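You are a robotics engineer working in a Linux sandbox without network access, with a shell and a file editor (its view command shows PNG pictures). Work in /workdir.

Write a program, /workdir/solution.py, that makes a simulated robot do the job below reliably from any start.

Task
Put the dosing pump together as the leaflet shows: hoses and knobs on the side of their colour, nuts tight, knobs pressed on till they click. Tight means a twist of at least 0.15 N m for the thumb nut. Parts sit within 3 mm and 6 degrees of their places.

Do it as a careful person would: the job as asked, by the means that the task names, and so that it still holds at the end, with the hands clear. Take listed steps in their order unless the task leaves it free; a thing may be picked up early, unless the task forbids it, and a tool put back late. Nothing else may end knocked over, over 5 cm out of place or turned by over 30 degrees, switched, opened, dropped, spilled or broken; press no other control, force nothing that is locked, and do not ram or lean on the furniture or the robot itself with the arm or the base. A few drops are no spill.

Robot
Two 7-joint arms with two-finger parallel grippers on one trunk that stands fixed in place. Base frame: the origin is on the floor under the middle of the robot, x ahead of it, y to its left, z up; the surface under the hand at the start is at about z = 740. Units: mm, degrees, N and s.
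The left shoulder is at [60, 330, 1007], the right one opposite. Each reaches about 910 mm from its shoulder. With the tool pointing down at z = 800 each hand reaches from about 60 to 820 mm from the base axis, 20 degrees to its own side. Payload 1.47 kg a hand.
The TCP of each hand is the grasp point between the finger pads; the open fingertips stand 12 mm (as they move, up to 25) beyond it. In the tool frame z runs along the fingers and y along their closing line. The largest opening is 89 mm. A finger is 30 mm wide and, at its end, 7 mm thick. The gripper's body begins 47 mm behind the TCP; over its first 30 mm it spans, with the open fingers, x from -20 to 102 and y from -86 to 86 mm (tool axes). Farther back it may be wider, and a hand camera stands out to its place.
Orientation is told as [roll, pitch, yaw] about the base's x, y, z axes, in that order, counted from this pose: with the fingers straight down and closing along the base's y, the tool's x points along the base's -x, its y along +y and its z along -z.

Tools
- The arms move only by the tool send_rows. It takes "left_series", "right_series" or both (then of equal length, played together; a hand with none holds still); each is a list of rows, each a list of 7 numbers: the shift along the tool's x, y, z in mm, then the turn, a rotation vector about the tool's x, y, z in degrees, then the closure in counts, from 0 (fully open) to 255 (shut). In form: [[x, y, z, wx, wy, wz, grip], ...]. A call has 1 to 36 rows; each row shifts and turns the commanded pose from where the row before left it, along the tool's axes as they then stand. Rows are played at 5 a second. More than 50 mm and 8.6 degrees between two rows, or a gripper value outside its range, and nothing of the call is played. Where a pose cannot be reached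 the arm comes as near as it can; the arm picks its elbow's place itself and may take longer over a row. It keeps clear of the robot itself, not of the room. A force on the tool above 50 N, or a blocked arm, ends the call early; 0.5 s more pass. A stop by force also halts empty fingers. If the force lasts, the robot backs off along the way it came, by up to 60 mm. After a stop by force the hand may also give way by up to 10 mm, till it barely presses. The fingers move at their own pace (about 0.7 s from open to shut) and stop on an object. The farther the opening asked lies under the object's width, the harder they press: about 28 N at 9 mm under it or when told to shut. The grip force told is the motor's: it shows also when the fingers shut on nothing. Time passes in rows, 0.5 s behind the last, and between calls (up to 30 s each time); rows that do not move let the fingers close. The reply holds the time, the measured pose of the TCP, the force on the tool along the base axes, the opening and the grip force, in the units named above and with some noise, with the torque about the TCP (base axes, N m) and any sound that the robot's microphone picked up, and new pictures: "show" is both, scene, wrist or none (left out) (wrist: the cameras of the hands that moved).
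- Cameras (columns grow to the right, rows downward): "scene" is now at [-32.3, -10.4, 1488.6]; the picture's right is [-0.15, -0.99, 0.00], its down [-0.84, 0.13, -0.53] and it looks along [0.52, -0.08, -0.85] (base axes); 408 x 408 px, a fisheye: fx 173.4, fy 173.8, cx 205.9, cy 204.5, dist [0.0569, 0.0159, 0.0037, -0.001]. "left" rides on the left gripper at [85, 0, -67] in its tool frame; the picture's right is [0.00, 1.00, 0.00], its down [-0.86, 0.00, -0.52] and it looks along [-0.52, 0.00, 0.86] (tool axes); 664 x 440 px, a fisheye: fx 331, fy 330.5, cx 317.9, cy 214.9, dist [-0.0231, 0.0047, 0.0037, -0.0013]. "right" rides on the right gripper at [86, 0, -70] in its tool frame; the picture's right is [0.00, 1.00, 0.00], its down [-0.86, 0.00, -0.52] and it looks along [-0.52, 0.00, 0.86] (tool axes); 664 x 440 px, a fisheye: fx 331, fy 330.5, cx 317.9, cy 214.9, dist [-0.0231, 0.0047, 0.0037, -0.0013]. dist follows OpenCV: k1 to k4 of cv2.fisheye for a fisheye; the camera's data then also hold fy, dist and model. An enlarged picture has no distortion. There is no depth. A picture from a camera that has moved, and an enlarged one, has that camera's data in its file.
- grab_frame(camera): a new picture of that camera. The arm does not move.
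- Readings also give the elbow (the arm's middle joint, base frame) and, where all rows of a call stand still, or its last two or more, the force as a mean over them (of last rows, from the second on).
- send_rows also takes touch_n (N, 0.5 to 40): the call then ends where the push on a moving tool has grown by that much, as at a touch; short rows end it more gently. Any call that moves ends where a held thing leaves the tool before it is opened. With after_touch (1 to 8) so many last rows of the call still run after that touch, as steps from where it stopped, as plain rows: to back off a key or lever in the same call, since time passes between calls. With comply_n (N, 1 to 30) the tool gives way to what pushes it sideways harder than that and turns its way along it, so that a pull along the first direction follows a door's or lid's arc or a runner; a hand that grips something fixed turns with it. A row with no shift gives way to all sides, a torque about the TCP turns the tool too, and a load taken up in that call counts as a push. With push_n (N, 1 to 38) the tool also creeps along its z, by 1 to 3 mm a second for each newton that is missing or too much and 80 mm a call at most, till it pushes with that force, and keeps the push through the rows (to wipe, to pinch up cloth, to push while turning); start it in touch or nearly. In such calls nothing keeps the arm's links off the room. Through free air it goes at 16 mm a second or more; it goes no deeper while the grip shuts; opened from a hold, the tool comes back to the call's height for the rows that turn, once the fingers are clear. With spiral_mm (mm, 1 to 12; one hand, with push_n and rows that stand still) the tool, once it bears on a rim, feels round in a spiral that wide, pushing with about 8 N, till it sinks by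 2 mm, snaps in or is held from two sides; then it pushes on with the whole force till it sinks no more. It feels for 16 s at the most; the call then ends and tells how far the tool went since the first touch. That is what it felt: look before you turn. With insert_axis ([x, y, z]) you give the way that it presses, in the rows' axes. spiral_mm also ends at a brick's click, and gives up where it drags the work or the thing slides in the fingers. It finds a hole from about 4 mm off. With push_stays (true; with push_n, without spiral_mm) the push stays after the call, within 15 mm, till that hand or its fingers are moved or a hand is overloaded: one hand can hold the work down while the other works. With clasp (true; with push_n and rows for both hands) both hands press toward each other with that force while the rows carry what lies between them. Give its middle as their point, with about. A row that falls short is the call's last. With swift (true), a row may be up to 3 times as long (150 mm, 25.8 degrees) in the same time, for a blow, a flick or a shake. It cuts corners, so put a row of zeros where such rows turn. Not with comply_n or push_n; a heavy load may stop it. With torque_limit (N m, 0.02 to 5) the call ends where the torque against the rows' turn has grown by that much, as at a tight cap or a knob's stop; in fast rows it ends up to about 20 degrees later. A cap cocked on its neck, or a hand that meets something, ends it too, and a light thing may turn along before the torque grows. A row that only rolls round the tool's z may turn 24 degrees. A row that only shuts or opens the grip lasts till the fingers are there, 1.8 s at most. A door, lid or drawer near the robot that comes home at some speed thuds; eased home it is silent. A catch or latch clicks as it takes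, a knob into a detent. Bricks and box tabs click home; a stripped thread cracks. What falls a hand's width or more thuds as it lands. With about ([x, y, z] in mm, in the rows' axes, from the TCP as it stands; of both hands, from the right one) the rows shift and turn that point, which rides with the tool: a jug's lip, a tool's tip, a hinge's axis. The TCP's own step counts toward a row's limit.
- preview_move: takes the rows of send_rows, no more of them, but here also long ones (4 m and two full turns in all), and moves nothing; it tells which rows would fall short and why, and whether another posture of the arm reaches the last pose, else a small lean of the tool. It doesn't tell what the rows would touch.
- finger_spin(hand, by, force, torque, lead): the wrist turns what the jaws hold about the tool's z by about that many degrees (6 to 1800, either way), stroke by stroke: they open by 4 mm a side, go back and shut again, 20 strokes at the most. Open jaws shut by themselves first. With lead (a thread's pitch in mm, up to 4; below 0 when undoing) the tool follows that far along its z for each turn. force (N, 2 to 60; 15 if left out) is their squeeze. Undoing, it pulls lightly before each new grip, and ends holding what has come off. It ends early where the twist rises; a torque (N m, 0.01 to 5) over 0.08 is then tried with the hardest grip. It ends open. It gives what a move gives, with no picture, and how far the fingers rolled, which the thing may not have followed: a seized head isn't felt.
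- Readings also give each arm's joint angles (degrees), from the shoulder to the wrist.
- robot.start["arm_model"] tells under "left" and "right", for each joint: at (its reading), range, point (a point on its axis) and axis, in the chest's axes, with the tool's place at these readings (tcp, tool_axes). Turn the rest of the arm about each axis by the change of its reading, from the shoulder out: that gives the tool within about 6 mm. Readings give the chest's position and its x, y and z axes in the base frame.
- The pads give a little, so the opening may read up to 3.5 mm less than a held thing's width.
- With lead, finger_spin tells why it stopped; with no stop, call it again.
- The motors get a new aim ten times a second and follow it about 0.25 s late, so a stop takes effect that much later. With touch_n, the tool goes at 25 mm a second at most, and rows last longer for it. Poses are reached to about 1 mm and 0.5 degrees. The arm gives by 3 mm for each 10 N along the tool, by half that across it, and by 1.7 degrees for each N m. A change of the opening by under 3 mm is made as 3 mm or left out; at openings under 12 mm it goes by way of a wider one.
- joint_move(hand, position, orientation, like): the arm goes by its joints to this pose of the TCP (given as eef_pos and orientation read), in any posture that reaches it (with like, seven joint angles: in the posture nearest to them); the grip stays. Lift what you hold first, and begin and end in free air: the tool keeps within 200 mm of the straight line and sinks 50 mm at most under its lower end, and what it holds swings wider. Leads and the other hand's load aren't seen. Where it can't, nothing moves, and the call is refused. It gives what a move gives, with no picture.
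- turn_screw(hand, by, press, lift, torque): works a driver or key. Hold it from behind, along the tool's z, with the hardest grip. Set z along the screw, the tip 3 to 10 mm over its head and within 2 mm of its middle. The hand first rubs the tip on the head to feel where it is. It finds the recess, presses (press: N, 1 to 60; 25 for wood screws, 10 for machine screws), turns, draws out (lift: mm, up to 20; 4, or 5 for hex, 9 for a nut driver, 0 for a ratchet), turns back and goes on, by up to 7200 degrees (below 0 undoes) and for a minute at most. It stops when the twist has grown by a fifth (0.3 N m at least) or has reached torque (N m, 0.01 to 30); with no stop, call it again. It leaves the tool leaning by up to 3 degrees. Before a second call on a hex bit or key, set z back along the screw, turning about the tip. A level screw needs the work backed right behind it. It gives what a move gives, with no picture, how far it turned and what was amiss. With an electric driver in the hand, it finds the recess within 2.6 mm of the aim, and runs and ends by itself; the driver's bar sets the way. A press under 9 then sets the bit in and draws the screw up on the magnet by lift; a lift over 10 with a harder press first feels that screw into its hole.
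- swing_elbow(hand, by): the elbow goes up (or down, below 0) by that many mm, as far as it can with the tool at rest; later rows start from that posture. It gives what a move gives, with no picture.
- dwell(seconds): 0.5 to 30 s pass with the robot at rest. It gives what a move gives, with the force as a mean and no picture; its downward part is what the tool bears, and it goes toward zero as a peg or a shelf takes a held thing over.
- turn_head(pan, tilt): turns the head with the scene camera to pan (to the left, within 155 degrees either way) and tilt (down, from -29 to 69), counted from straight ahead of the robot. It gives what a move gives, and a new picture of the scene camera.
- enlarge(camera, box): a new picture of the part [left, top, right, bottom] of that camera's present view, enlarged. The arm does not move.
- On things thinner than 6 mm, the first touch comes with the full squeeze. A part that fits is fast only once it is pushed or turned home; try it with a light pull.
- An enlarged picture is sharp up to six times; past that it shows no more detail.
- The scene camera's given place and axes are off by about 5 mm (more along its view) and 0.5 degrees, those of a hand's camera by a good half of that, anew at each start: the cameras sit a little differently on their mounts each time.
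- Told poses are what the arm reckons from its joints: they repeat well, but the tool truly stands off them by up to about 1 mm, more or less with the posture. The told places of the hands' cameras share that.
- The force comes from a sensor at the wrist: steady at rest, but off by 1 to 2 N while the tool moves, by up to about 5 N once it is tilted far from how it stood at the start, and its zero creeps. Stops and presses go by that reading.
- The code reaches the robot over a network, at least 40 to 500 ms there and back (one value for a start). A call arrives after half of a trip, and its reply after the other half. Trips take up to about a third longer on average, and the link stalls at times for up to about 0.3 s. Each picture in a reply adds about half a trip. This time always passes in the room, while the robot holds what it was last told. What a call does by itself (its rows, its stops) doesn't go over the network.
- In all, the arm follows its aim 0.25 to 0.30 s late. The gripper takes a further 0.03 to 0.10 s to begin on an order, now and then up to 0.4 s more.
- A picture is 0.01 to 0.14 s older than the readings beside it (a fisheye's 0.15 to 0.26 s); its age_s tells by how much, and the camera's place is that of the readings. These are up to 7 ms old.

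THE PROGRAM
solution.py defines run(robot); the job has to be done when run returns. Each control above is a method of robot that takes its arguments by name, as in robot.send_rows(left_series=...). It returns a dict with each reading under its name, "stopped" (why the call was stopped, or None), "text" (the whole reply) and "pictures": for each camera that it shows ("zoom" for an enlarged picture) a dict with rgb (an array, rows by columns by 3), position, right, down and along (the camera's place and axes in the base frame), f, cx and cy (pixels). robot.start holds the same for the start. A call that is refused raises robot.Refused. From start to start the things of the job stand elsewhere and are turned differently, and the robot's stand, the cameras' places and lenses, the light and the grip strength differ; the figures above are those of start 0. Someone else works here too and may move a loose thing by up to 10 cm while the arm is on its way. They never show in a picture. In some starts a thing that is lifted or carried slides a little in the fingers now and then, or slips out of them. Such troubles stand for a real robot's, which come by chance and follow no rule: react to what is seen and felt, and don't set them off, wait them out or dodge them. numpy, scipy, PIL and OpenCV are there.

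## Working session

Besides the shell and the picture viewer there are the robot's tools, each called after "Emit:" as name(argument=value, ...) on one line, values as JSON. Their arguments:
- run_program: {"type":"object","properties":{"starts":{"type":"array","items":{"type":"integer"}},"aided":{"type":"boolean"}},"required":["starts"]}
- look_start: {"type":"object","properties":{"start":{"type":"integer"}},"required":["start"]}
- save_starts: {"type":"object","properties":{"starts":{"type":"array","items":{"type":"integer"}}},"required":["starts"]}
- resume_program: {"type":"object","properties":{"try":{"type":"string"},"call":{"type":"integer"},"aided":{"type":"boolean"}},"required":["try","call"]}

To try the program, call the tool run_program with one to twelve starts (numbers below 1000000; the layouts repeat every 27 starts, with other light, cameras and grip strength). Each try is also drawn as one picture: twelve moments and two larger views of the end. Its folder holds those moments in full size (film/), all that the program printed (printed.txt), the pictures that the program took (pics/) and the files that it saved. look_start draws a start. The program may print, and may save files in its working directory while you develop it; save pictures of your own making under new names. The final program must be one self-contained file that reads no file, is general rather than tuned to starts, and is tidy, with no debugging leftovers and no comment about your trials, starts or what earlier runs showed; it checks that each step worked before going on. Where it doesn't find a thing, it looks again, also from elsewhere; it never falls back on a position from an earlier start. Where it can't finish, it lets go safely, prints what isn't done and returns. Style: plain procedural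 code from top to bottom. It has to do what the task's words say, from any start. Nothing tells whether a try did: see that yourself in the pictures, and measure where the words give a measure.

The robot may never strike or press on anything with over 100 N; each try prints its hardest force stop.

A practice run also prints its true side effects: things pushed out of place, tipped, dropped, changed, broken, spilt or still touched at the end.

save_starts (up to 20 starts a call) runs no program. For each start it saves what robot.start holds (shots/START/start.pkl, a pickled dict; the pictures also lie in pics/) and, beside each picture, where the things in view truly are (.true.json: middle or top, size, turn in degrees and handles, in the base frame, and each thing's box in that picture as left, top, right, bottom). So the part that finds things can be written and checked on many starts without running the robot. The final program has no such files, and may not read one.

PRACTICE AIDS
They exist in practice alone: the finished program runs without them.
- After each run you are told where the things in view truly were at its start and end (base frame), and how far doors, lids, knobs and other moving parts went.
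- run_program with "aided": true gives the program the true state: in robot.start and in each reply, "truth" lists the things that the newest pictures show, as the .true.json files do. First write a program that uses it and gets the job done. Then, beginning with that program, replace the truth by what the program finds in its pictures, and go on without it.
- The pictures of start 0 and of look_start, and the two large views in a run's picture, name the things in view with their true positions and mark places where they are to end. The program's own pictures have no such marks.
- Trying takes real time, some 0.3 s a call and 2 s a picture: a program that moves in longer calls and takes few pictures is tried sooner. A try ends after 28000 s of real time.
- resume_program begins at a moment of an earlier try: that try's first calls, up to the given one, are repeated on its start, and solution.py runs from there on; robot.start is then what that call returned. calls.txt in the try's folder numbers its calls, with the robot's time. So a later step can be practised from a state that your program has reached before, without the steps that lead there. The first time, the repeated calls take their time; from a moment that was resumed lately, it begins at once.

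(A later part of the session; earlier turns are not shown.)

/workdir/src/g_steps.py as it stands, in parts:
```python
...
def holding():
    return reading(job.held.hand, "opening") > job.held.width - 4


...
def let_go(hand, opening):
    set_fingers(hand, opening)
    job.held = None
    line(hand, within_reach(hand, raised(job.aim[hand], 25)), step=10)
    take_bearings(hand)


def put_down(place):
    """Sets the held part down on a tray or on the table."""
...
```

```bash
cd /workdir; ls; cat final.sh build.sh; wc -l src/*; cat src/g_steps.py
```

```text
__pycache__
build.sh
dev
exp
final.sh
old1
old2
old3
old4
old5
pics
runs
shots
solution.py
src
start0
tab.py
v.png
v1.png
v2.png
#!/bin/bash
# the program without the development hooks
cd /workdir; cat src/[a-y]_*.py | grep -v '^ *note(' | python -c "import sys; sys.stdout.write(sys.stdin.read().rstrip('\n')+'\n')" > ${1:-solution.py}; python -m py_compile ${1:-solution.py}
#!/bin/sh
cd /workdir; cat src/[a-y]_*.py dev/hooks.py "$@" > solution.py; python3 -c "import ast;ast.parse(open('solution.py').read())"; python3 -m pyflakes solution.py 2>/dev/null | head; wc -l solution.py
  104 src/a_head.py
  193 src/b_shapes.py
  134 src/c_motion.py
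  253 src/d_vision.py
  225 src/e_find.py
  104 src/f_plan.py
  324 src/g_steps.py
 1337 total
# ---------------------------------------------------------------- handling

def approach(hand, tool):
    """Takes the tool through free air to above the pose."""
    take_turn(hand)
    jump(hand, at_height(tool, TRAVEL_Z))


def draw_pump(draw):
    """Slides the pump over the table, holding it by the frame of a hose socket."""
    options = [(hand, SOCKET[colour] @ turn(z=angle) @ shift(z=2 + finger_length(17)) @ FINGERS_DOWN)
               for hand, colour, angle in product(HANDS, SIDE, (0, 180))]
    options = [(hand, grip) for hand, grip in options if reaches(hand, raised(job.pump @ grip, SECOND_LOOK))]
    if not options:
        raise Trouble("the pump is out of reach")
    hand, grip = min(options, key=lambda option: strain(option[0], job.pump @ option[1]))
    approach(hand, job.pump @ grip)
    set_fingers(hand, 27)
    if sight_pump(hand, level(grip @ FINGERS_DOWN)):
        line(hand, within_reach(hand, at_height(job.pump @ grip, LOOK_Z)))
        line(hand, raised(job.pump @ grip, SECOND_LOOK), step=15, settle=2)
        if sight_pump(hand, level(grip @ FINGERS_DOWN)) and line(hand, job.pump @ grip, step=3, touch_n=6):
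            set_fingers(hand, 0)
            if abs(reading(hand, "opening") - 17) < 3:
                start = tool_pose(hand)
                line(hand, shift(*draw[:3, 3] * (1 + 6 / apart(draw, np.eye(4)))) @ job.aim[hand], step=4, touch_n=25)
                job.pump = shift(*(tool_pose(hand) - start)[:2, 3]) @ job.pump
                line(hand, tool_pose(hand))
            let_go(hand, 27)
    spot_pump(hand, 120)
    note("drawn", draw[:3, 3].round(), job.pump[:3, 3].round(), round(heading(job.pump[:3, 0])))


def lose(part, near, why):
    """Gives up the belief in where a part is."""
    print(f"A {part.kind} {why}.")
    note("LOST", part.kind, near[:3, 3].round(), why)
    job.held, part.pose = None, None
    raise Lost(near)


def holding():
    return reading(job.held.hand, "opening") > job.held.width - 4


def check_hold():
    if not holding():
        lose(job.held.part, tool_pose(job.held.hand), "slipped out of the fingers")


def grasp(part, way):
    """Grips the part, looking at it from high above and again from close by; tells whether that worked."""
    hand, planned = way.hand, part.pose
    approach(hand, part.pose @ way.grip)
    set_fingers(hand, way.opening)
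    if not sight_loose(hand, part, 5):
        return False
    if slant(part.pose) > slant(planned) + 6:
        # The grip has to be chosen anew for a part that leans.
        raise Lost(part.pose)
    near = part.pose @ shift(z=SECOND_LOOK) @ way.grip
    line(hand, within_reach(hand, at_height(near, LOOK_Z)))
    line(hand, within_reach(hand, near), step=20, settle=3)
    if not sight_loose(hand, part, 1.5):
        return False
    take_bearings(hand)
    line(hand, part.pose @ way.grip, step=3, touch_n=5, settle=1)
    miss = (inverse(tool_pose(hand)) @ part.pose @ way.grip)[:3, 3]
    if np.linalg.norm(miss) > 3:
        note("blocked", miss.round(1))
        return False
    set_fingers(hand, 0)
    note("grip", reading(hand, "opening"), reading(hand, "gripper_force"), reading(hand, "wrist_force"), miss.round(1))
    in_hand = shift(miss[0], 0, miss[2]) @ inverse(way.grip)
    job.held = SimpleNamespace(hand=hand, part=part, width=way.width, pose=in_hand)
    if abs(reading(hand, "opening") - way.width) > 2.5 or not sight_held():
        let_go(hand, max(way.opening, reading(hand, "opening") + 6))
    return job.held is not None


def pick(part, way):
    """Takes the part and lifts it clear of what it stood on."""
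    part.pose = part.pose @ turn(z=way.spin)
    if not grasp(part, way):
        job.failed.append(part.pose @ way.grip)
        lose(part, part.pose, "could not be taken where it was last seen")
    lift = SECOND_LOOK + (25 if floor_at(part.pose) == DECK else 0)
    line(way.hand, within_reach(way.hand, raised(job.aim[way.hand], lift)), step=12)
    check_hold()


def carry(goal, height):
    """Carries the held part to that height over the goal."""
    hand = job.held.hand
    tool = raised(goal, height) @ inverse(job.held.pose)
    rise(hand)
    check_hold()
    jump(hand, at_height(tool, TRAVEL_Z))
    check_hold()
    line(hand, within_reach(hand, tool), step=15, settle=1)


def offset(goal):
    """Where the held part is, in the goal's frame."""
    return (inverse(goal) @ tool_pose(job.held.hand) @ job.held.pose)[:3, 3]


def let_go(hand, opening):
    set_fingers(hand, opening)
    job.held = None
    line(hand, within_reach(hand, raised(job.aim[hand], 25)), step=10)
    take_bearings(hand)


def put_down(place):
    """Sets the held part down on a tray or on the table."""
    held = job.held
    carry(place, 35)
    check_hold()
    line(held.hand, raised(place, -6) @ inverse(held.pose), step=2, touch_n=4)
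    note("put down", offset(place).round(1))
    let_go(held.hand, held.width + 6)
    held.part.pose = held.part.home = place


def set_aside(move):
    """Makes a move possible that no hand can do: sets its part down in front of the pump, turned as
    needed, or else the part next to it."""
    points = obstacles()
    places = [shift(x, y, TABLE) for x, y in product((420, 360, 300), (0, 130, -130))]
    places = [place for place in places if np.linalg.norm(points[:, :2] - place[:2, 3], axis=1).min() > 85]
    near = [part for part in job.loose if apart(part.pose, move.part.pose) < 110]
    for part in sorted(near, key=lambda part: apart(part.pose, move.part.pose))[:3]:
        options = []
        for place in (place @ turn(z=angle) for place, angle in product(places[:2], range(0, 360, 60))):
            way = onward = best_way(part, place, 60)
            if part is move.part:
                onward = best_way(SimpleNamespace(kind=part.kind, pose=place), job.pump @ move.seat, 60)
            if way and onward:
                options.append((way.cost + onward.cost, way, place))
        if options:
            _, way, place = min(options, key=lambda option: option[0])
            note("== aside", part.kind, way.hand, place[:3, 3].round())
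            pick(part, way)
            put_down(place)
            return
    raise Trouble(f"no hand can bring a {move.part.kind} to its seat")


def insert(seat):
    """Lowers the held part onto its seat, feeling for the way in; tells whether it went in or slipped out there."""
    held = job.held
    hand, spec = held.hand, KINDS[held.part.kind]
    for _ in range(3):
        carry(job.pump @ seat, spec.entry + HOVER)
        if not holding():
            return True
        sight_held()
        if not sight_pump(hand, seat, placed(as_hider(held.part.shape, 9), tool_pose(hand) @ held.pose)):
            spot_pump(hand, 120)
            continue
        goal = job.pump @ seat
        home_in(hand, raised(goal, spec.entry + 4) @ inverse(held.pose), step=5)
        note("lined", offset(goal).round(2))
        line(hand, raised(goal, spec.rest - 6) @ inverse(held.pose), step=2, touch_n=5)
        note("down", offset(goal).round(2), reading(hand, "wrist_force"))
        for _ in range(2):
            x, y, z = offset(goal)
            if holding() and z > spec.rest + spec.play and np.hypot(x, y) < 3:
                send(hand, [[0] * 6] * 5, push_n=9, spiral_mm=3, insert_axis=(-held.pose[:3, 2]).tolist())
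                take_bearings(hand)
                note("spiral", offset(goal).round(2), reading(hand, "wrist_force"))
        x, y, z = offset(goal)
        if not holding() or z < spec.rest + spec.play + 0.5 and np.hypot(x, y) < 5:
            line(hand, tool_pose(hand))
            return True
        line(hand, raised(job.aim[hand], spec.entry + HOVER - z), step=6)
    return False


def look_at_seat(hand, part, seat, height):
    """Backs off and measures the pump, and the part that should stand `height` over its seat."""
    line(hand, within_reach(hand, at_height(job.aim[hand], LOOK_Z)), step=15)
    set_fingers(hand, 70)
    stand = inverse(job.pump) @ job.aim[hand]
    for _ in range(2):
        if sight_pump(hand, seat, placed(as_hider(part.shape, 9), raised(job.pump @ seat, height))):
            break
        spot_pump(hand, 120)
        approach(hand, job.pump @ stand)
        line(hand, within_reach(hand, job.pump @ stand), settle=2)
    return sight_seated(hand, part, seat, height)


def over_seat(hand, seat, height, tips):
    """The tool, turned as it is now, with this point of it at that height over the seat."""
    return shift(*raised(job.pump @ seat, height)[:3, 3] - apply(job.aim[hand], tips)) @ job.aim[hand]


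def tighten(hand, part, seat, height):
    """Screws down the nut that stands `height` over its seat; tells whether it is tight and down."""
    for attempt in range(3):
        set_fingers(hand, 36)
        tool = over_seat(hand, seat, height, [0, 0, finger_length(24)])
        home_in(hand, raised(tool, 18), step=10)
        twist = ""
        if line(hand, tool, step=4, touch_n=6):
            if attempt and height > 1.5:
                call("finger_spin", hand=hand, by=-180, force=30, lead=-1.0)
            for _ in range(6):
                twist = call("finger_spin", hand=hand, by=1800, force=15, torque=NUT_TORQUE, lead=1.0)["stopped"] or ""
                note("spun", (tool_pose(hand) - tool)[:3, 3].round(1), reading(hand, "wrist_force"))
                if twist:
                    break
            job.aim[hand] = tool_pose(hand)
        let_go(hand, 38)
        pose = look_at_seat(hand, part, seat, 0)
        if pose is None:
            lose(part, job.pump @ seat, "is not on its seat")
        height = max(pose[2, 3], 0)
        if height < 1.5 and "rose to the torque" in twist:
            return True
    return False


def press_home(hand, seat):
    """Presses on the knob with the shut fingers; tells whether it clicked."""
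    set_fingers(hand, 0)
    tool = over_seat(hand, seat, 18, [-9 if slant(job.aim[hand]) > 5 else 0, 0, finger_length(0)])
    line(hand, raised(tool, 12), step=10)
    for force in (26, 32, 38):
        line(hand, raised(tool, -30), step=2, touch_n=force)
        note("pressed", (tool_pose(hand) - tool)[:3, 3].round(1), reading(hand, "wrist_force"))
        line(hand, raised(tool, 12), step=8)
        if any("snap" in sound or "click" in sound for sound in job.heard):
            return True
    return False


def install(move):
    """Takes a part to its seat and makes it fast there."""
    part, seat, hand, spec = move.part, move.seat, move.way.hand, KINDS[move.part.kind]
    note("== install", part.kind, move.side, hand, part.pose[:3, 3].round(), move.way.spin, np.round(rotvec(move.way.grip @ FINGERS_DOWN)), move.way.opening, move.cost)
    pick(part, move.way)
    job.heard.clear()
    if not insert(seat):
        put_down(part.home)
        return
    let_go(hand, move.way.width + 8)
    pose = look_at_seat(hand, part, seat, spec.rest)
    if pose is None:
        lose(part, job.pump @ seat, "is not on its seat")
    part.pose = job.pump @ seat @ pose
    if pose[2, 3] > spec.rest + (4 if part.kind == "roller" else 2.3):
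        return
    if part.kind == "nut" and not tighten(hand, part, seat, spec.rest):
        raise Trouble("a nut did not get tight")
    if part.kind == "knob" and not press_home(hand, seat):
        raise Trouble("a knob did not click")
    part.seat = seat
    job.loose = [other for other in job.loose if other is not part]
    job.fitted.append(part)


def next_move(kind):
    """The easiest move. A part that lies on the pump goes first, and the hand that is out goes on while it has work."""
    def effort(move):
        changes_hands = move.way is None or job.parked[move.way.hand]
        return move.cost + 10 * changes_hands - 50 * (floor_at(move.part.pose) == DECK)

    return min(moves(kind, job.pump), key=effort)


def install_all(kind):
    """Fits the parts of one kind, trying again where one was lost or would not go in."""
    for _ in range(len(empty_seats(kind)) + 10):
        if not empty_seats(kind):
            return
        move = next_move(kind)
        try:
            if move.way:
                install(move)
            else:
                set_aside(move)
        except Lost as lost:
            search(lost.args[0])
    if empty_seats(kind):
        raise Trouble(f"a {kind} would not go to its seat")


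# ---------------------------------------------------------------- the job

def begin(robot):
    start = robot.start
    job.robot, job.reply, job.lens = robot, start, dict(start["pictures"])
    chest = np.array(start["chest position"]), np.array(start["chest axes"])
    job.shoulder = {hand: chest[0] + np.array(start["arm_model"][hand]["point"][0]) @ chest[1] for hand in HANDS}
    job.drift = {hand: np.eye(4) for hand in HANDS}
    job.aim = {hand: tool_pose(hand) for hand in HANDS}
    job.mount = {hand: inverse(tool_pose(hand)) @ camera_pose(job.lens[hand]) for hand in HANDS}
    job.mount_error = {camera: np.eye(4) for camera in job.lens}
    job.closure, job.parked, job.balance = dict.fromkeys(HANDS, 0), dict.fromkeys(HANDS, False), {}
    job.held = None
    job.trays, job.loose, job.fitted, job.failed, job.heard = [], [], [], [], []


def run(robot):
    begin(robot)
    try:
        survey()
        for _ in range(3):
            draw = best_draw()
            if draw[:3, 3].any():
                draw_pump(draw)
        for kind in KINDS:
            install_all(kind)
        print("The pump is put together.")
    except (Trouble, robot.Refused) as trouble:
        print(f"Stopped: {trouble}. Not fitted:", ", ".join(kind for kind in KINDS for _ in empty_seats(kind)))
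    if job.held:
        with suppress(Lost):
            put_down(job.held.part.home)
    for hand in HANDS:
        park(hand)
```

```bash
cd /workdir; python - <<'E'
p='src/g_steps.py'
s=open(p).read()
old="""        put_down(part.home)
        return
    let_go(hand, move.way.width + 8)
"""
new="""        put_down(part.home)
        return
    if not holding():
        print(f"A {part.kind} slipped out of the fingers over its seat.")
    let_go(hand, move.way.width + 8)
"""
assert s.count(old)==1
open(p,'w').write(s.replace(old,new))
E
./final.sh; diff solution.py old5/final_036.py; python dev/unused.py solution.py; awk 'length>120' solution.py; wc -l solution.py; cp solution.py old5/final_037.py; cat dev/chk032.py; ls runs | tail -5
```

```text
1243,1244d1242
<     if not holding():
<         print(f"A {part.kind} slipped out of the fingers over its seat.")
unused def run
spot unused {'score'}
1320 solution.py
import numpy as np
# pump; R rotor, r roller, Y/B hose, C cover, N nut, y/b knob : x y z turn
D={146:"496 -40 -164|R 562 -52 804 -165|r 435 -90 804|r 549 -55 804|Y 559 -40 803 -164|C 449 -91 813 -164|R 447 -86 804 -164|r 575 -48 804|r 461 -82 804|B 444 -74 803 -164|C 564 -57 813 -163|N 447 -86 840|y 505 27 801|N 562 -52 840|b 453 12 801",
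148:"556 -68 167|R 491 -83 804 167|r 505 -86 804|r 478 -80 804|Y 610 -99 803 167|C 488 -88 813 164|R 607 -111 804 167|r 621 -114 804|r 594 -108 804|B 494 -71 803 167|C 606 -116 813 167|N 490 -83 840|y 596 -14 801|N 607 -111 840|b 544 -1 801",
149:"511 -89 -19|R 464 -41 804 -20|r 478 -45 804|r 565 -75 804|Y 460 -53 803 -19|C 579 -76 813 -19|R 577 -80 804 159|r 591 -84 804|r 451 -35 804|B 573 -91 803 -19|C 466 -37 813 -19|N 577 -80 840|y 465 -138 801|N 464 -41 840|b 516 -156 801",
150:"649 13 30|R 687 68 804 29|r 699 75 804|r 675 62 804|Y 589 -2 803 30|C 685 72 813 29|R 583 9 804 -150|r 595 17 804|r 571 3 804|B 693 58 803 29|C 581 14 813 30|N 687 69 840|y 657 -54 801|N 582 9 840|b 703 -28 801",
151:"538 -17 163|R 472 -28 804 -17|r 486 -31 804|r 573 -59 804|Y 590 -51 803 163|C 471 -32 813 163|R 586 -63 804 163|r 599 -66 804|r 459 -23 804|B 476 -16 803 163|C 585 -68 813 164|N 472 -28 840|y 582 34 801|N 587 -63 840|b 531 50 801",
152:"591 -80 15|R 641 -35 804 -164|r 512 -71 804|r 628 -39 804|Y 529 -79 803 15|C 524 -63 813 15|R 525 -67 804 -164|r 654 -32 804|r 538 -63 804|B 645 -47 803 15|C 639 -31 813 18|N 525 -67 840|y 582 -147 801|N 641 -35 840|b 634 -132 801",
153:"642 -27 -104|R 686 24 804 77|r 689 37 804|r 683 10 804|Y 674 28 803 -104|C 690 23 813 -104|R 657 -92 804 -104|r 661 -78 804|r 654 -105 804|B 645 -89 803 -104|C 661 -93 813 -104|N 686 24 840|y 589 15 801|N 656 -92 840|b 575 -38 801",
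154:"586 -149 166|R 637 -192 804 166|r 624 -189 804|r 508 -160 804|Y 640 -180 803 166|C 519 -168 813 164|R 521 -164 804 166|r 535 -168 804|r 650 -196 804|B 524 -152 803 166|C 636 -197 813 166|N 520 -164 840|y 627 -95 801|N 637 -193 840|b 574 -83 801",
155:"510 -88 -82|R 548 -143 804 -84|r 547 -129 804|r 533 -38 804|Y 519 -26 803 -82|C 536 -22 813 -79|R 531 -24 804 101|r 550 -157 804|r 528 -10 804|B 536 -144 803 -82|C 554 -142 813 -82|N 531 -24 840|y 445 -70 801|N 548 -143 840|b 452 -123 801",
156:"532 52 174|R 470 29 804 -6|r 603 15 804|r 484 28 804|Y 590 28 803 174|C 468 24 813 174|R 589 16 804 -3|r 456 31 804|r 575 16 804|B 471 41 803 174|C 588 10 813 176|N 469 29 840|y 566 111 801|N 589 16 840|b 512 117 801",
157:"563 51 75|R 519 1 804 -105|r 516 -13 804|r 546 103 804|Y 531 -2 803 75|C 513 2 813 77|R 550 116 804 72|r 523 14 804|r 555 130 804|B 562 113 803 75|C 545 118 813 76|N 550 116 840|y 616 9 801|N 519 1 840|b 630 61 801",
160:"584 36 31|R 620 93 804 31|r 608 85 804|Y 524 21 803 31|C 618 97 813 29|R 517 32 804 -149|r 529 39 804|r 505 25 804|B 626 82 803 31|C 514 35 813 33|y 592 -31 801|N 517 31 840|b 639 -3 801"}
G={'R':([(60,30),(-60,30)],804),'r':([(46,30),(74,30),(-46,30),(-74,30)],804),'Y':([(-60,17.7)],803),'B':([(60,17.7)],803),
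   'C':([(60,35),(-60,35)],813),'N':([(60,30),(-60,30)],840),'y':([(-27,-62)],801),'b':([(27,-62)],801)}
for s,t in D.items():
    p,*parts=t.split('|'); px,py,a=map(float,p.split()); c,n=np.cos(np.radians(a)),np.sin(np.radians(a)); worst=(0,''); ang=(0,''); used=set()
    for q in parts:
        k,*v=q.split(); v=list(map(float,v)); x,y=c*(v[0]-px)+n*(v[1]-py),-n*(v[0]-px)+c*(v[1]-py)
        d,g=min((np.linalg.norm([x-gx,y-gy,v[2]-G[k][1]]),(gx,gy)) for gx,gy in G[k][0]); used.add((k,g)); worst=max(worst,(round(d,1),k))
        if len(v)>3: m=180 if k=='R' else 360; ang=max(ang,(abs((v[3]-a+m/2)%m-m/2),k))
    print(s,'listed',len(parts),'distinct seats',len(used),'worst mm',*worst,'worst deg',*ang)
036_start177
036_start178
036_start179
036_start181
036_start183
```

```bash
cd /workdir; sed -n 1,440p solution.py
```

```text
"""Assembles the twin dosing pump: rotors, rollers, hoses, covers, thumb nuts, knobs.

Poses are 4 x 4 matrices in the base frame (mm). A part's frame has its origin in the middle of
its underside; the pump's frame has its origin in the middle of its deck, with x toward the blue
side and y toward the pump heads. Things are spotted by their colours and then measured by fitting
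the outline of their shape to enlarged pictures of the hand cameras.
"""
from collections import namedtuple
from contextlib import suppress
from itertools import islice, product
from types import SimpleNamespace

import cv2
import numpy as np
from scipy.ndimage import gaussian_filter1d, map_coordinates
from scipy.optimize import linear_sum_assignment
from scipy.spatial.transform import Rotation

HANDS = ("left", "right")
TABLE = 740.0
TRAY = TABLE + 4
DECK = TABLE + 52
LOOK_Z = 900.0
TRAVEL_Z = 935.0
HOVER = 15.0
SECOND_LOOK = 30.0
DETOUR = 100.0
MAX_STRETCH = 640.0
MAX_TWIST = 160.0
NUT_TORQUE = 0.22
FINGERS_DOWN = np.diag([-1.0, 1.0, -1.0, 1.0])

job = SimpleNamespace()


class Trouble(Exception):
    """The job cannot go on; the text says why."""


class Lost(Trouble):
    """A part is not where it should be."""


# ---------------------------------------------------------------- poses

def shift(x=0.0, y=0.0, z=0.0):
    pose = np.eye(4)
    pose[:3, 3] = x, y, z
    return pose


def turn(x=0.0, y=0.0, z=0.0):
    pose = np.eye(4)
    pose[:3, :3] = cv2.Rodrigues(np.radians([x, y, z]))[0]
    return pose


def slide(angle, length):
    return shift(length * np.cos(np.radians(angle)), length * np.sin(np.radians(angle)))


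def nudge(six):
    return shift(*six[:3]) @ turn(*six[3:])


def inverse(pose):
    return np.linalg.inv(pose)


def apply(pose, points):
    return np.asarray(points, float) @ pose[:3, :3].T + pose[:3, 3]


def rotvec(pose):
    return Rotation.from_matrix(pose[:3, :3]).as_rotvec(degrees=True)


def heading(vector):
    return np.degrees(np.arctan2(vector[1], vector[0]))


def slant(pose):
    """By how many degrees the pose's z axis is off the upright."""
    return np.degrees(np.arccos(min(abs(pose[2, 2]), 1)))


def apart(pose, other):
    """The level distance between two poses."""
    return float(np.linalg.norm(pose[:2, 3] - other[:2, 3]))


def level(pose):
    """The upright pose at the same place and with the same heading."""
    return shift(*pose[:3, 3]) @ turn(z=heading(pose[:3, 0]))


def raised(pose, by):
    return shift(z=by) @ pose


def at_height(pose, z):
    return raised(pose, z - pose[2, 3])


# ---------------------------------------------------------------- shapes
# A shape is a list of convex solids: (corners, colour, layer). A solid hides the outline of
# those on its own or a lower layer; one without a colour only hides.

SIDE = {"yellow": -1, "blue": 1}
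HEAD = {colour: shift(60 * side, 30, 0) for colour, side in SIDE.items()}
SOCKET = {colour: shift(60 * side, -10, 0) for colour, side in SIDE.items()}
KNOB_SHAFT = {colour: shift(27 * side, -62, 0) for colour, side in SIDE.items()}

# The parts, in the leaflet's order. width: between the pads; tip: the fingertips' height on the part;
# entry: how far above its seat it comes near other things; rest: how far above its seat it rests
# before it is made fast; play: how much higher it may seem without being caught on a rim;
# spins: turns that leave it the same; the others: how the hand may stand on it.
ALL_ROUND = range(0, 360, 20)
Kind = namedtuple("Kind", "width tip entry rest play spins headings tilts asides")
KINDS = {"rotor": Kind(18, 5, 52, 0, 2, (0, 180), (0, 180), (0, 10, 20), (0, -6, 6)),
         "roller": Kind(15, 8.5, 40, 0, 2, ALL_ROUND, (0, 180), (0,), (-8.5,)),
         "hose": Kind(12, 8, 20, 0, 2, (0,), (0, 90, 180, 270), (0, 8, 16), (0,)),
         "cover": Kind(20, 31.5, 25, 0, 2, (0,), ALL_ROUND, (0, 8, 16), (0,)),
         "nut": Kind(24, 2, 10, 5.7, 1.1, ALL_ROUND, range(0, 360, 40), (0,), (0, -5, 5)),
         "knob": Kind(22, 3, 11, 0.5, 3.5, ALL_ROUND, range(0, 360, 40), (0, 10, 20), (0, -5, 5))}
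ROUND = ("roller", "nut", "knob")
# Large parts come first, so that their details are not taken for small parts.
STOCK = (("cover", [None] * 2), ("hose", SIDE), ("rotor", [None] * 2), ("knob", SIDE), ("nut", [None] * 2),
         ("roller", [None] * 4))


def box(x0, x1, y0, y1, z0, z1):
    return np.array([[x, y, z] for x in (x0, x1) for y in (y0, y1) for z in (z0, z1)], float)


def lathe(profile, x=0.0, y=0.0, sides=40):
    a = np.arange(sides) * 2 * np.pi / sides
    return np.vstack([np.c_[x + r * np.cos(a), y + r * np.sin(a), np.full(sides, z)] for r, z in profile])


def horseshoe(radius, legs, z, count=17):
    """Points along a half circle on the +y side, with straight legs toward -y."""
    a = np.linspace(0, np.pi, count)
    arc = np.c_[radius * np.cos(a), radius * np.sin(a)]
    return np.c_[np.vstack([[radius, -legs], arc, [-radius, -legs]]), np.full(count + 2, z)]


def wall(inner, outer, legs, z0, z1, colour):
    rims = np.stack([horseshoe(r, legs, z) for r in (inner, outer) for z in (z0, z1)], 1)
    return [(np.vstack(pair), colour, 0) for pair in zip(rims, rims[1:])]


def tube(path, radius, colour):
    a = np.arange(12)[:, None] * np.pi / 6
    across = np.cross(np.gradient(path, axis=0), [0, 0, 1])
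    across /= np.linalg.norm(across, axis=1)[:, None]
    rims = path[:, None] + radius * (np.cos(a) * across[:, None] + np.sin(a) * [0, 0, 1])
    return [(np.vstack(pair), colour, 0) for pair in zip(rims, rims[1:])]


def placed(shape, pose):
    return [(apply(pose, corners), colour, layer) for corners, colour, layer in shape]


def opaque(shape):
    return [solid for solid in shape if solid[1] != "clear"]


def crisp(shape):
    """The shape without the outlines that are too faint on the pump."""
    return [(corners, None if colour == "beige" else colour, layer) for corners, colour, layer in opaque(shape)]


def as_hider(shape, layer):
    return [(corners, None, layer) for corners, _, _ in opaque(shape)]


def corners_of(shape, pose):
    return apply(pose, np.vstack([solid[0] for solid in shape]))


def pump_shape():
    shape = []
    for colour, side in SIDE.items():
        frame = [box(-34.4, 34.4, y, y + 1.8, 0, 5.7) for y in (-8.4, 6.6)]
        frame += [box(x, x + 1.8, -8.4, 8.4, 0, 5.7) for x in (-34.4, 32.6)]
        shaft = [(box(-3, 3, -6, 6, 0, 18), None, 1), (lathe([(2.8, 18), (2.8, 43)], sides=16), None, 1),
                 (lathe([(2.8, 43), (2.8, 51), (1.8, 52)], sides=16), "edge", 3)]
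        shape += placed([(corners, colour, 0) for corners in frame], SOCKET[colour])
        shape += placed(wall(32.1, 35, 29.8, 0, 9.5, "dark") + shaft, HEAD[colour])
        shape += placed([(lathe([(3, 0), (3, 9.8), (2, 10.8)], sides=16), "edge", 1)], KNOB_SHAFT[colour])
        shape.append((box(48 * side, 106 * side, -72, -56, 0, 0), colour, 0))
    return shape


def part_shape(kind, colour):
    if kind == "rotor":
        shape = [(lathe([(21.5, 0), (21.5, 3)], sides=64), "red", 0), (box(-6, 6, -9, 9, 3, 23.8), "red", 0),
                 (box(-3.4, 3.4, -6.4, 6.4, 23.8, 23.8), "dark", 1)]
        for x in (-14, 14):
            shape += [(lathe([(2.5, 3), (2.5, 17)], x, sides=12), None, 0),
                      (lathe([(2.5, 17), (1.5, 18)], x, sides=20), "steel", 1)]
        return shape
    if kind == "roller":
        body = lathe([(7.25, 0), (7.5, 0.25), (7.5, 17.5), (7, 18)])
        return [(body, "white", 0), (lathe([(2.95, 16.85)]), "dark", 1)]
    if kind == "hose":
        block = np.vstack([box(-32, 32, -6, 6, 1, 23), box(-31, 31, -5, 5, 0, 24)])
        barb = [(lathe([(3, 6), (3, 14)], sides=12), None, 0),
                (lathe([(1.5, 12), (3, 14.6), (3, 18)], sides=16), colour, 0)]
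        barbs = placed(barb, shift(-27, 0, 10.5) @ turn(x=90)) + placed(barb, shift(27, 0, 10.5) @ turn(x=90))
        end = np.array([[27, 6, 10.5], [27, 8.7, 10.5]])
        path = np.vstack([end, horseshoe(27, 17.4, 4.3) + [0, 40, 0], end[::-1] * [-1, 1, 1]])
        return [(block, colour, 0)] + barbs + tube(path, 4.2, "beige")
    if kind == "cover":
        plate = np.vstack([horseshoe(38.9, 29, z, 33) for z in (28.7, 29.3)])
        boss = lathe([(10, 29.5), (10, 41.6), (9.6, 42)])
        return [(plate, "clear", 0), (boss, "black", 1), (lathe([(3.75, 41.6)]), "dark", 2)]
    if kind == "nut":
        body = lathe([(11.4, 0), (12, 0.6), (12, 12.3), (11.4, 12.9)])
        return [(body, "black", 0), (lathe([(3.3, 12.4)]), "dark", 1)]
    return [(lathe([(9.5, 0), (10.5, 1), (10.5, 16.4), (8.9, 18)]), colour, 0)]


def finger_length(opening):
    """How far the fingertips stand beyond the TCP."""
    return float(np.interp(opening, [0, 20, 30, 47, 68, 89], [24.8, 25.0, 24.6, 23.2, 19.4, 12.2]))


def finger_shape(opening):
    tip, half = finger_length(opening), opening / 2
    shape = [(box(-20, 32, -45, 45, -70, -47), None, 9)]
    for side in (-1, 1):
        pad = box(-15.5, 15.5, half * side, (half + 8) * side, tip - 30, tip)
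        root = box(-15.5, 15.5, half * side, (half + 22) * side, tip - 60, tip - 30)
        shape.append((np.vstack([pad, root]), None, 9))
    return shape


def patch(x0, x1, y0, y1, z, step=1.5):
    return np.array([[x, y, z] for x in np.arange(x0, x1 + 0.1, step) for y in np.arange(y0, y1 + 0.1, step)])


def ring(inner, outer, z):
    points = patch(-outer, outer, -outer, outer, z)
    radius = np.hypot(points[:, 0], points[:, 1])
    return points[(inner <= radius) & (radius <= outer)]


def border(corners, step=3.0):
    """Points along the closed line through the corners."""
    sides = zip(corners, np.roll(corners, -1, 0))
    return np.vstack([np.linspace(a, b, int(np.linalg.norm(b - a) / step) + 1, endpoint=False) for a, b in sides])


def rectangle(x, y, z):
    return border(np.array([[x, y, z], [-x, y, z], [-x, -y, z], [x, -y, z]], float))


def tops(shape):
    """Points along the upper rims of the solids."""
    rims = [cv2.convexHull(corners[:, :2].astype(np.float32))[:, 0] for corners, _, _ in shape]
    return np.vstack([border(np.c_[rim, np.full(len(rim), solid[0][:, 2].max())]) for rim, solid in zip(rims, shape)])


def marks(kind, colour):
    """What a thing looks like from above: (colour, weight, points that should or should not show it)."""
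    if kind == "pump":
        labels = [(hue, 0.3, patch(-26, 26, -5, 5, 0) + [77 * side, -64, 0]) for hue, side in SIDE.items()]
        frames = [(hue, 0.4, apply(SOCKET[hue], rectangle(33, 7, 5))) for hue in SIDE]
        return labels + frames + [(hue, -0.3, rectangle(45, 70, 0) + [-60 * side, 0, 0]) for hue, side in SIDE.items()]
    if kind == "tray":
        return [("brown", 1, rectangle(122, 112, 4)), ("brown", -1, rectangle(138, 128, 4))]
    if kind == "rotor":
        pins = np.vstack([ring(0, 1.5, 18) + [x, 0, 0] for x in (-14, 14)])
        return [("red", 1, ring(10, 19, 3)), ("red", -1, ring(26, 30, 3)), ("red", -0.3, pins), ("white", 0.2, pins)]
    if kind == "roller":
        return [("white", 1, ring(4.5, 6.5, 18)), ("white", -1, ring(14, 17, 9))]
    if kind == "hose":
        return [(colour, 0.7, patch(-30, 30, -3, 3, 24)), (colour, -1, rectangle(42, 22, 12)),
                ("beige", 0.4, border(horseshoe(27, 30, 6)) + [0, 40, 0])]
    if kind == "cover":
        inside, outside = border(horseshoe(35, 25, 29)), border(horseshoe(46, 35, 20))
        return [("black", 0.5, ring(5, 8, 42)), ("black", -0.5, ring(22, 25, 36)), ("clear", 0.7, inside),
                ("clear", -0.7, outside), ("brown", -0.4, inside), ("brown", 0.4, outside)]
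    if kind == "nut":
        return [("black", 1, ring(5, 10, 13)), ("black", -1.5, ring(17, 20, 6))]
    return [(colour, 1, ring(0, 8, 18)), (colour, -3, ring(18, 21, 9))]


PUMP = pump_shape()
PUMP_BODY = [(box(-115, 115, -80, 80, TABLE - DECK, 0), None, 0)]
PUMP_TOPS = np.vstack([tops(PUMP_BODY), tops(PUMP) * [1, 1, 0] + [0, 0, 30]])
TRAY_BODY = [(box(-130, 130, -120, 120, 0, 9), None, 0)]
STUDS = [(apply(head, lathe([(3, 18), (3, 52)], sides=12)), None, 8) for head in HEAD.values()]


# ---------------------------------------------------------------- moving

def call(tool, **arguments):
    reply = getattr(job.robot, tool)(**arguments)
    if "left_eef_pos" in reply:
        job.reply = reply
    job.heard += [row for row in reply["text"].splitlines() if row.startswith("heard")]
    return reply


def reading(hand, name):
    return np.array(job.reply[f"{hand}_{name}"], float)


def tool_pose(hand):
    pose = shift(*reading(hand, "eef_pos"))
    pose[:3, :3] = Rotation.from_euler("xyz", reading(hand, "orientation"), degrees=True).as_matrix()
    return pose @ FINGERS_DOWN @ job.drift[hand]


def arm_figures(hand, pose):
    """The distance from the shoulder to the wrist, and the last joint's angle, at this tool pose."""
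    x, y, z = (job.shoulder[hand] - pose[:3, 3]) @ pose[:3, :3] + [0, 0, 247]
    return np.hypot(np.hypot(x, y) - 76, z), heading([-x, -y])


def reaches(hand, pose):
    stretch, twist = arm_figures(hand, pose)
    return 230 < stretch < MAX_STRETCH and abs(twist) < MAX_TWIST


def within_reach(hand, pose):
    """The pose, drawn toward the shoulder as far as it takes to reach it."""
    inward = job.shoulder[hand][:2] - pose[:2, 3]
    while arm_figures(hand, pose)[0] > MAX_STRETCH:
        pose = shift(*(3 * inward / np.linalg.norm(inward))) @ pose
    return pose


def outward_pose(hand, place, twist=0.0):
    """The tool pointing down at the place, its camera on the side away from the shoulder."""
    return shift(*place) @ turn(z=heading(np.array(place) - job.shoulder[hand]) + 180 + twist) @ FINGERS_DOWN


def plain_posture(hand, pose):
    """Joint angles for the pose with the elbow upright."""
    wrist = apply(pose, [0, 0, -247]) - job.shoulder[hand]
    out, up = np.hypot(*wrist[:2]) - 76, wrist[2]
    span = min(np.hypot(out, up), 645)
    upper, fore = 297.7, 351.2
    at_shoulder = np.degrees(np.arccos((upper ** 2 + span ** 2 - fore ** 2) / (2 * upper * span)))
    at_elbow = np.degrees(np.arccos((upper ** 2 + fore ** 2 - span ** 2) / (2 * upper * fore)))
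    second = heading([up, out]) - at_shoulder - 10.2
    fourth = 202.9 - at_elbow
    mirror = 1 if hand == "right" else -1
    last = -mirror * arm_figures(hand, pose)[1]
    return [float(angle) for angle in (mirror * heading(wrist), second, 0, fourth, 0, 180 - second - fourth, last)]


def send(hand, rows, **options):
    rows = [[float(value) for value in row] + [job.closure[hand]] for row in rows]
    return call("send_rows", **{f"{hand}_series": rows}, **options)


def line(hand, pose, step=30.0, settle=0, **options):
    """Moves the tool straight to the pose, by `step` mm a row; tells whether it got there unstopped."""
    start, goal = (end @ inverse(job.drift[hand]) for end in (job.aim[hand], pose))
    change = inverse(start) @ goal
    way, spin = change[:3, 3], rotvec(change)
    count = int(np.ceil(max(np.linalg.norm(way) / step, np.linalg.norm(spin) / 8, 1)))
    rows = [[*(way @ turn(*spin * i / count)[:3, :3] / count), *spin / count] for i in range(count)]
    rows += [[0] * 6] * settle
    for first in range(0, len(rows), 36):
        reply = send(hand, rows[first:first + 36], **options)
        if reply["stopped"]:
            done = apply(inverse(start), reading(hand, "eef_pos")) @ way / max(way @ way, 1e-9)
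            on_line = start @ shift(*way * done) @ turn(*spin * done) @ job.drift[hand]
            job.aim[hand] = on_line if "row's line" in reply["text"] else tool_pose(hand)
            return False
    job.aim[hand] = pose
    return True


def take_bearings(hand):
    """Lets the next move start from where the fingertips are, rather than from where they were sent."""
    job.aim[hand] = shift(*apply(tool_pose(hand) - job.aim[hand], [0, 0, 30])) @ job.aim[hand]


def home_in(hand, pose, step):
    """Moves through free air to the pose, and then makes up for what the arm fell short."""
    line(hand, pose, step, settle=1)
    take_bearings(hand)
    line(hand, pose)


def rise(hand):
    """Takes the tool up to the height at which it travels."""
    for _ in range(2):
        if job.aim[hand][2, 3] < TRAVEL_Z - 15:
            line(hand, within_reach(hand, at_height(job.aim[hand], TRAVEL_Z)))


def jump(hand, pose):
    """Moves through free air by the joints, into the plain posture."""
    pose = within_reach(hand, pose)
    told = pose @ inverse(job.drift[hand]) @ FINGERS_DOWN
    angles = Rotation.from_matrix(told[:3, :3]).as_euler("xyz", degrees=True)
    try:
        reply = call("joint_move", hand=hand, position=told[:3, 3].tolist(), orientation=angles.tolist(),
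                     like=plain_posture(hand, pose))
        job.aim[hand] = tool_pose(hand) if reply["stopped"] else pose
    except job.robot.Refused:
        line(hand, pose)


def park(hand):
    if not job.parked[hand]:
        rise(hand)
        jump(hand, outward_pose(hand, job.shoulder[hand] + [300, 170 if hand == "left" else -170, -10]))
        job.parked[hand] = True


def take_turn(hand):
    """Gets the other arm out of the way, and this one up."""
    park("left" if hand == "right" else "right")
    job.parked[hand] = False
    rise(hand)


def set_fingers(hand, opening):
    job.closure[hand] = int(np.clip(round((88.8 - opening) / 0.3484), 0, 255))
    send(hand, [[0] * 6])


# ---------------------------------------------------------------- cameras

def camera_pose(picture):
    pose = shift(*picture["position"])
    axes = np.array([picture["right"], picture["down"], picture["along"]]).T
    pose[:3, :3] = Rotation.from_matrix(axes).as_matrix()
    return pose
```

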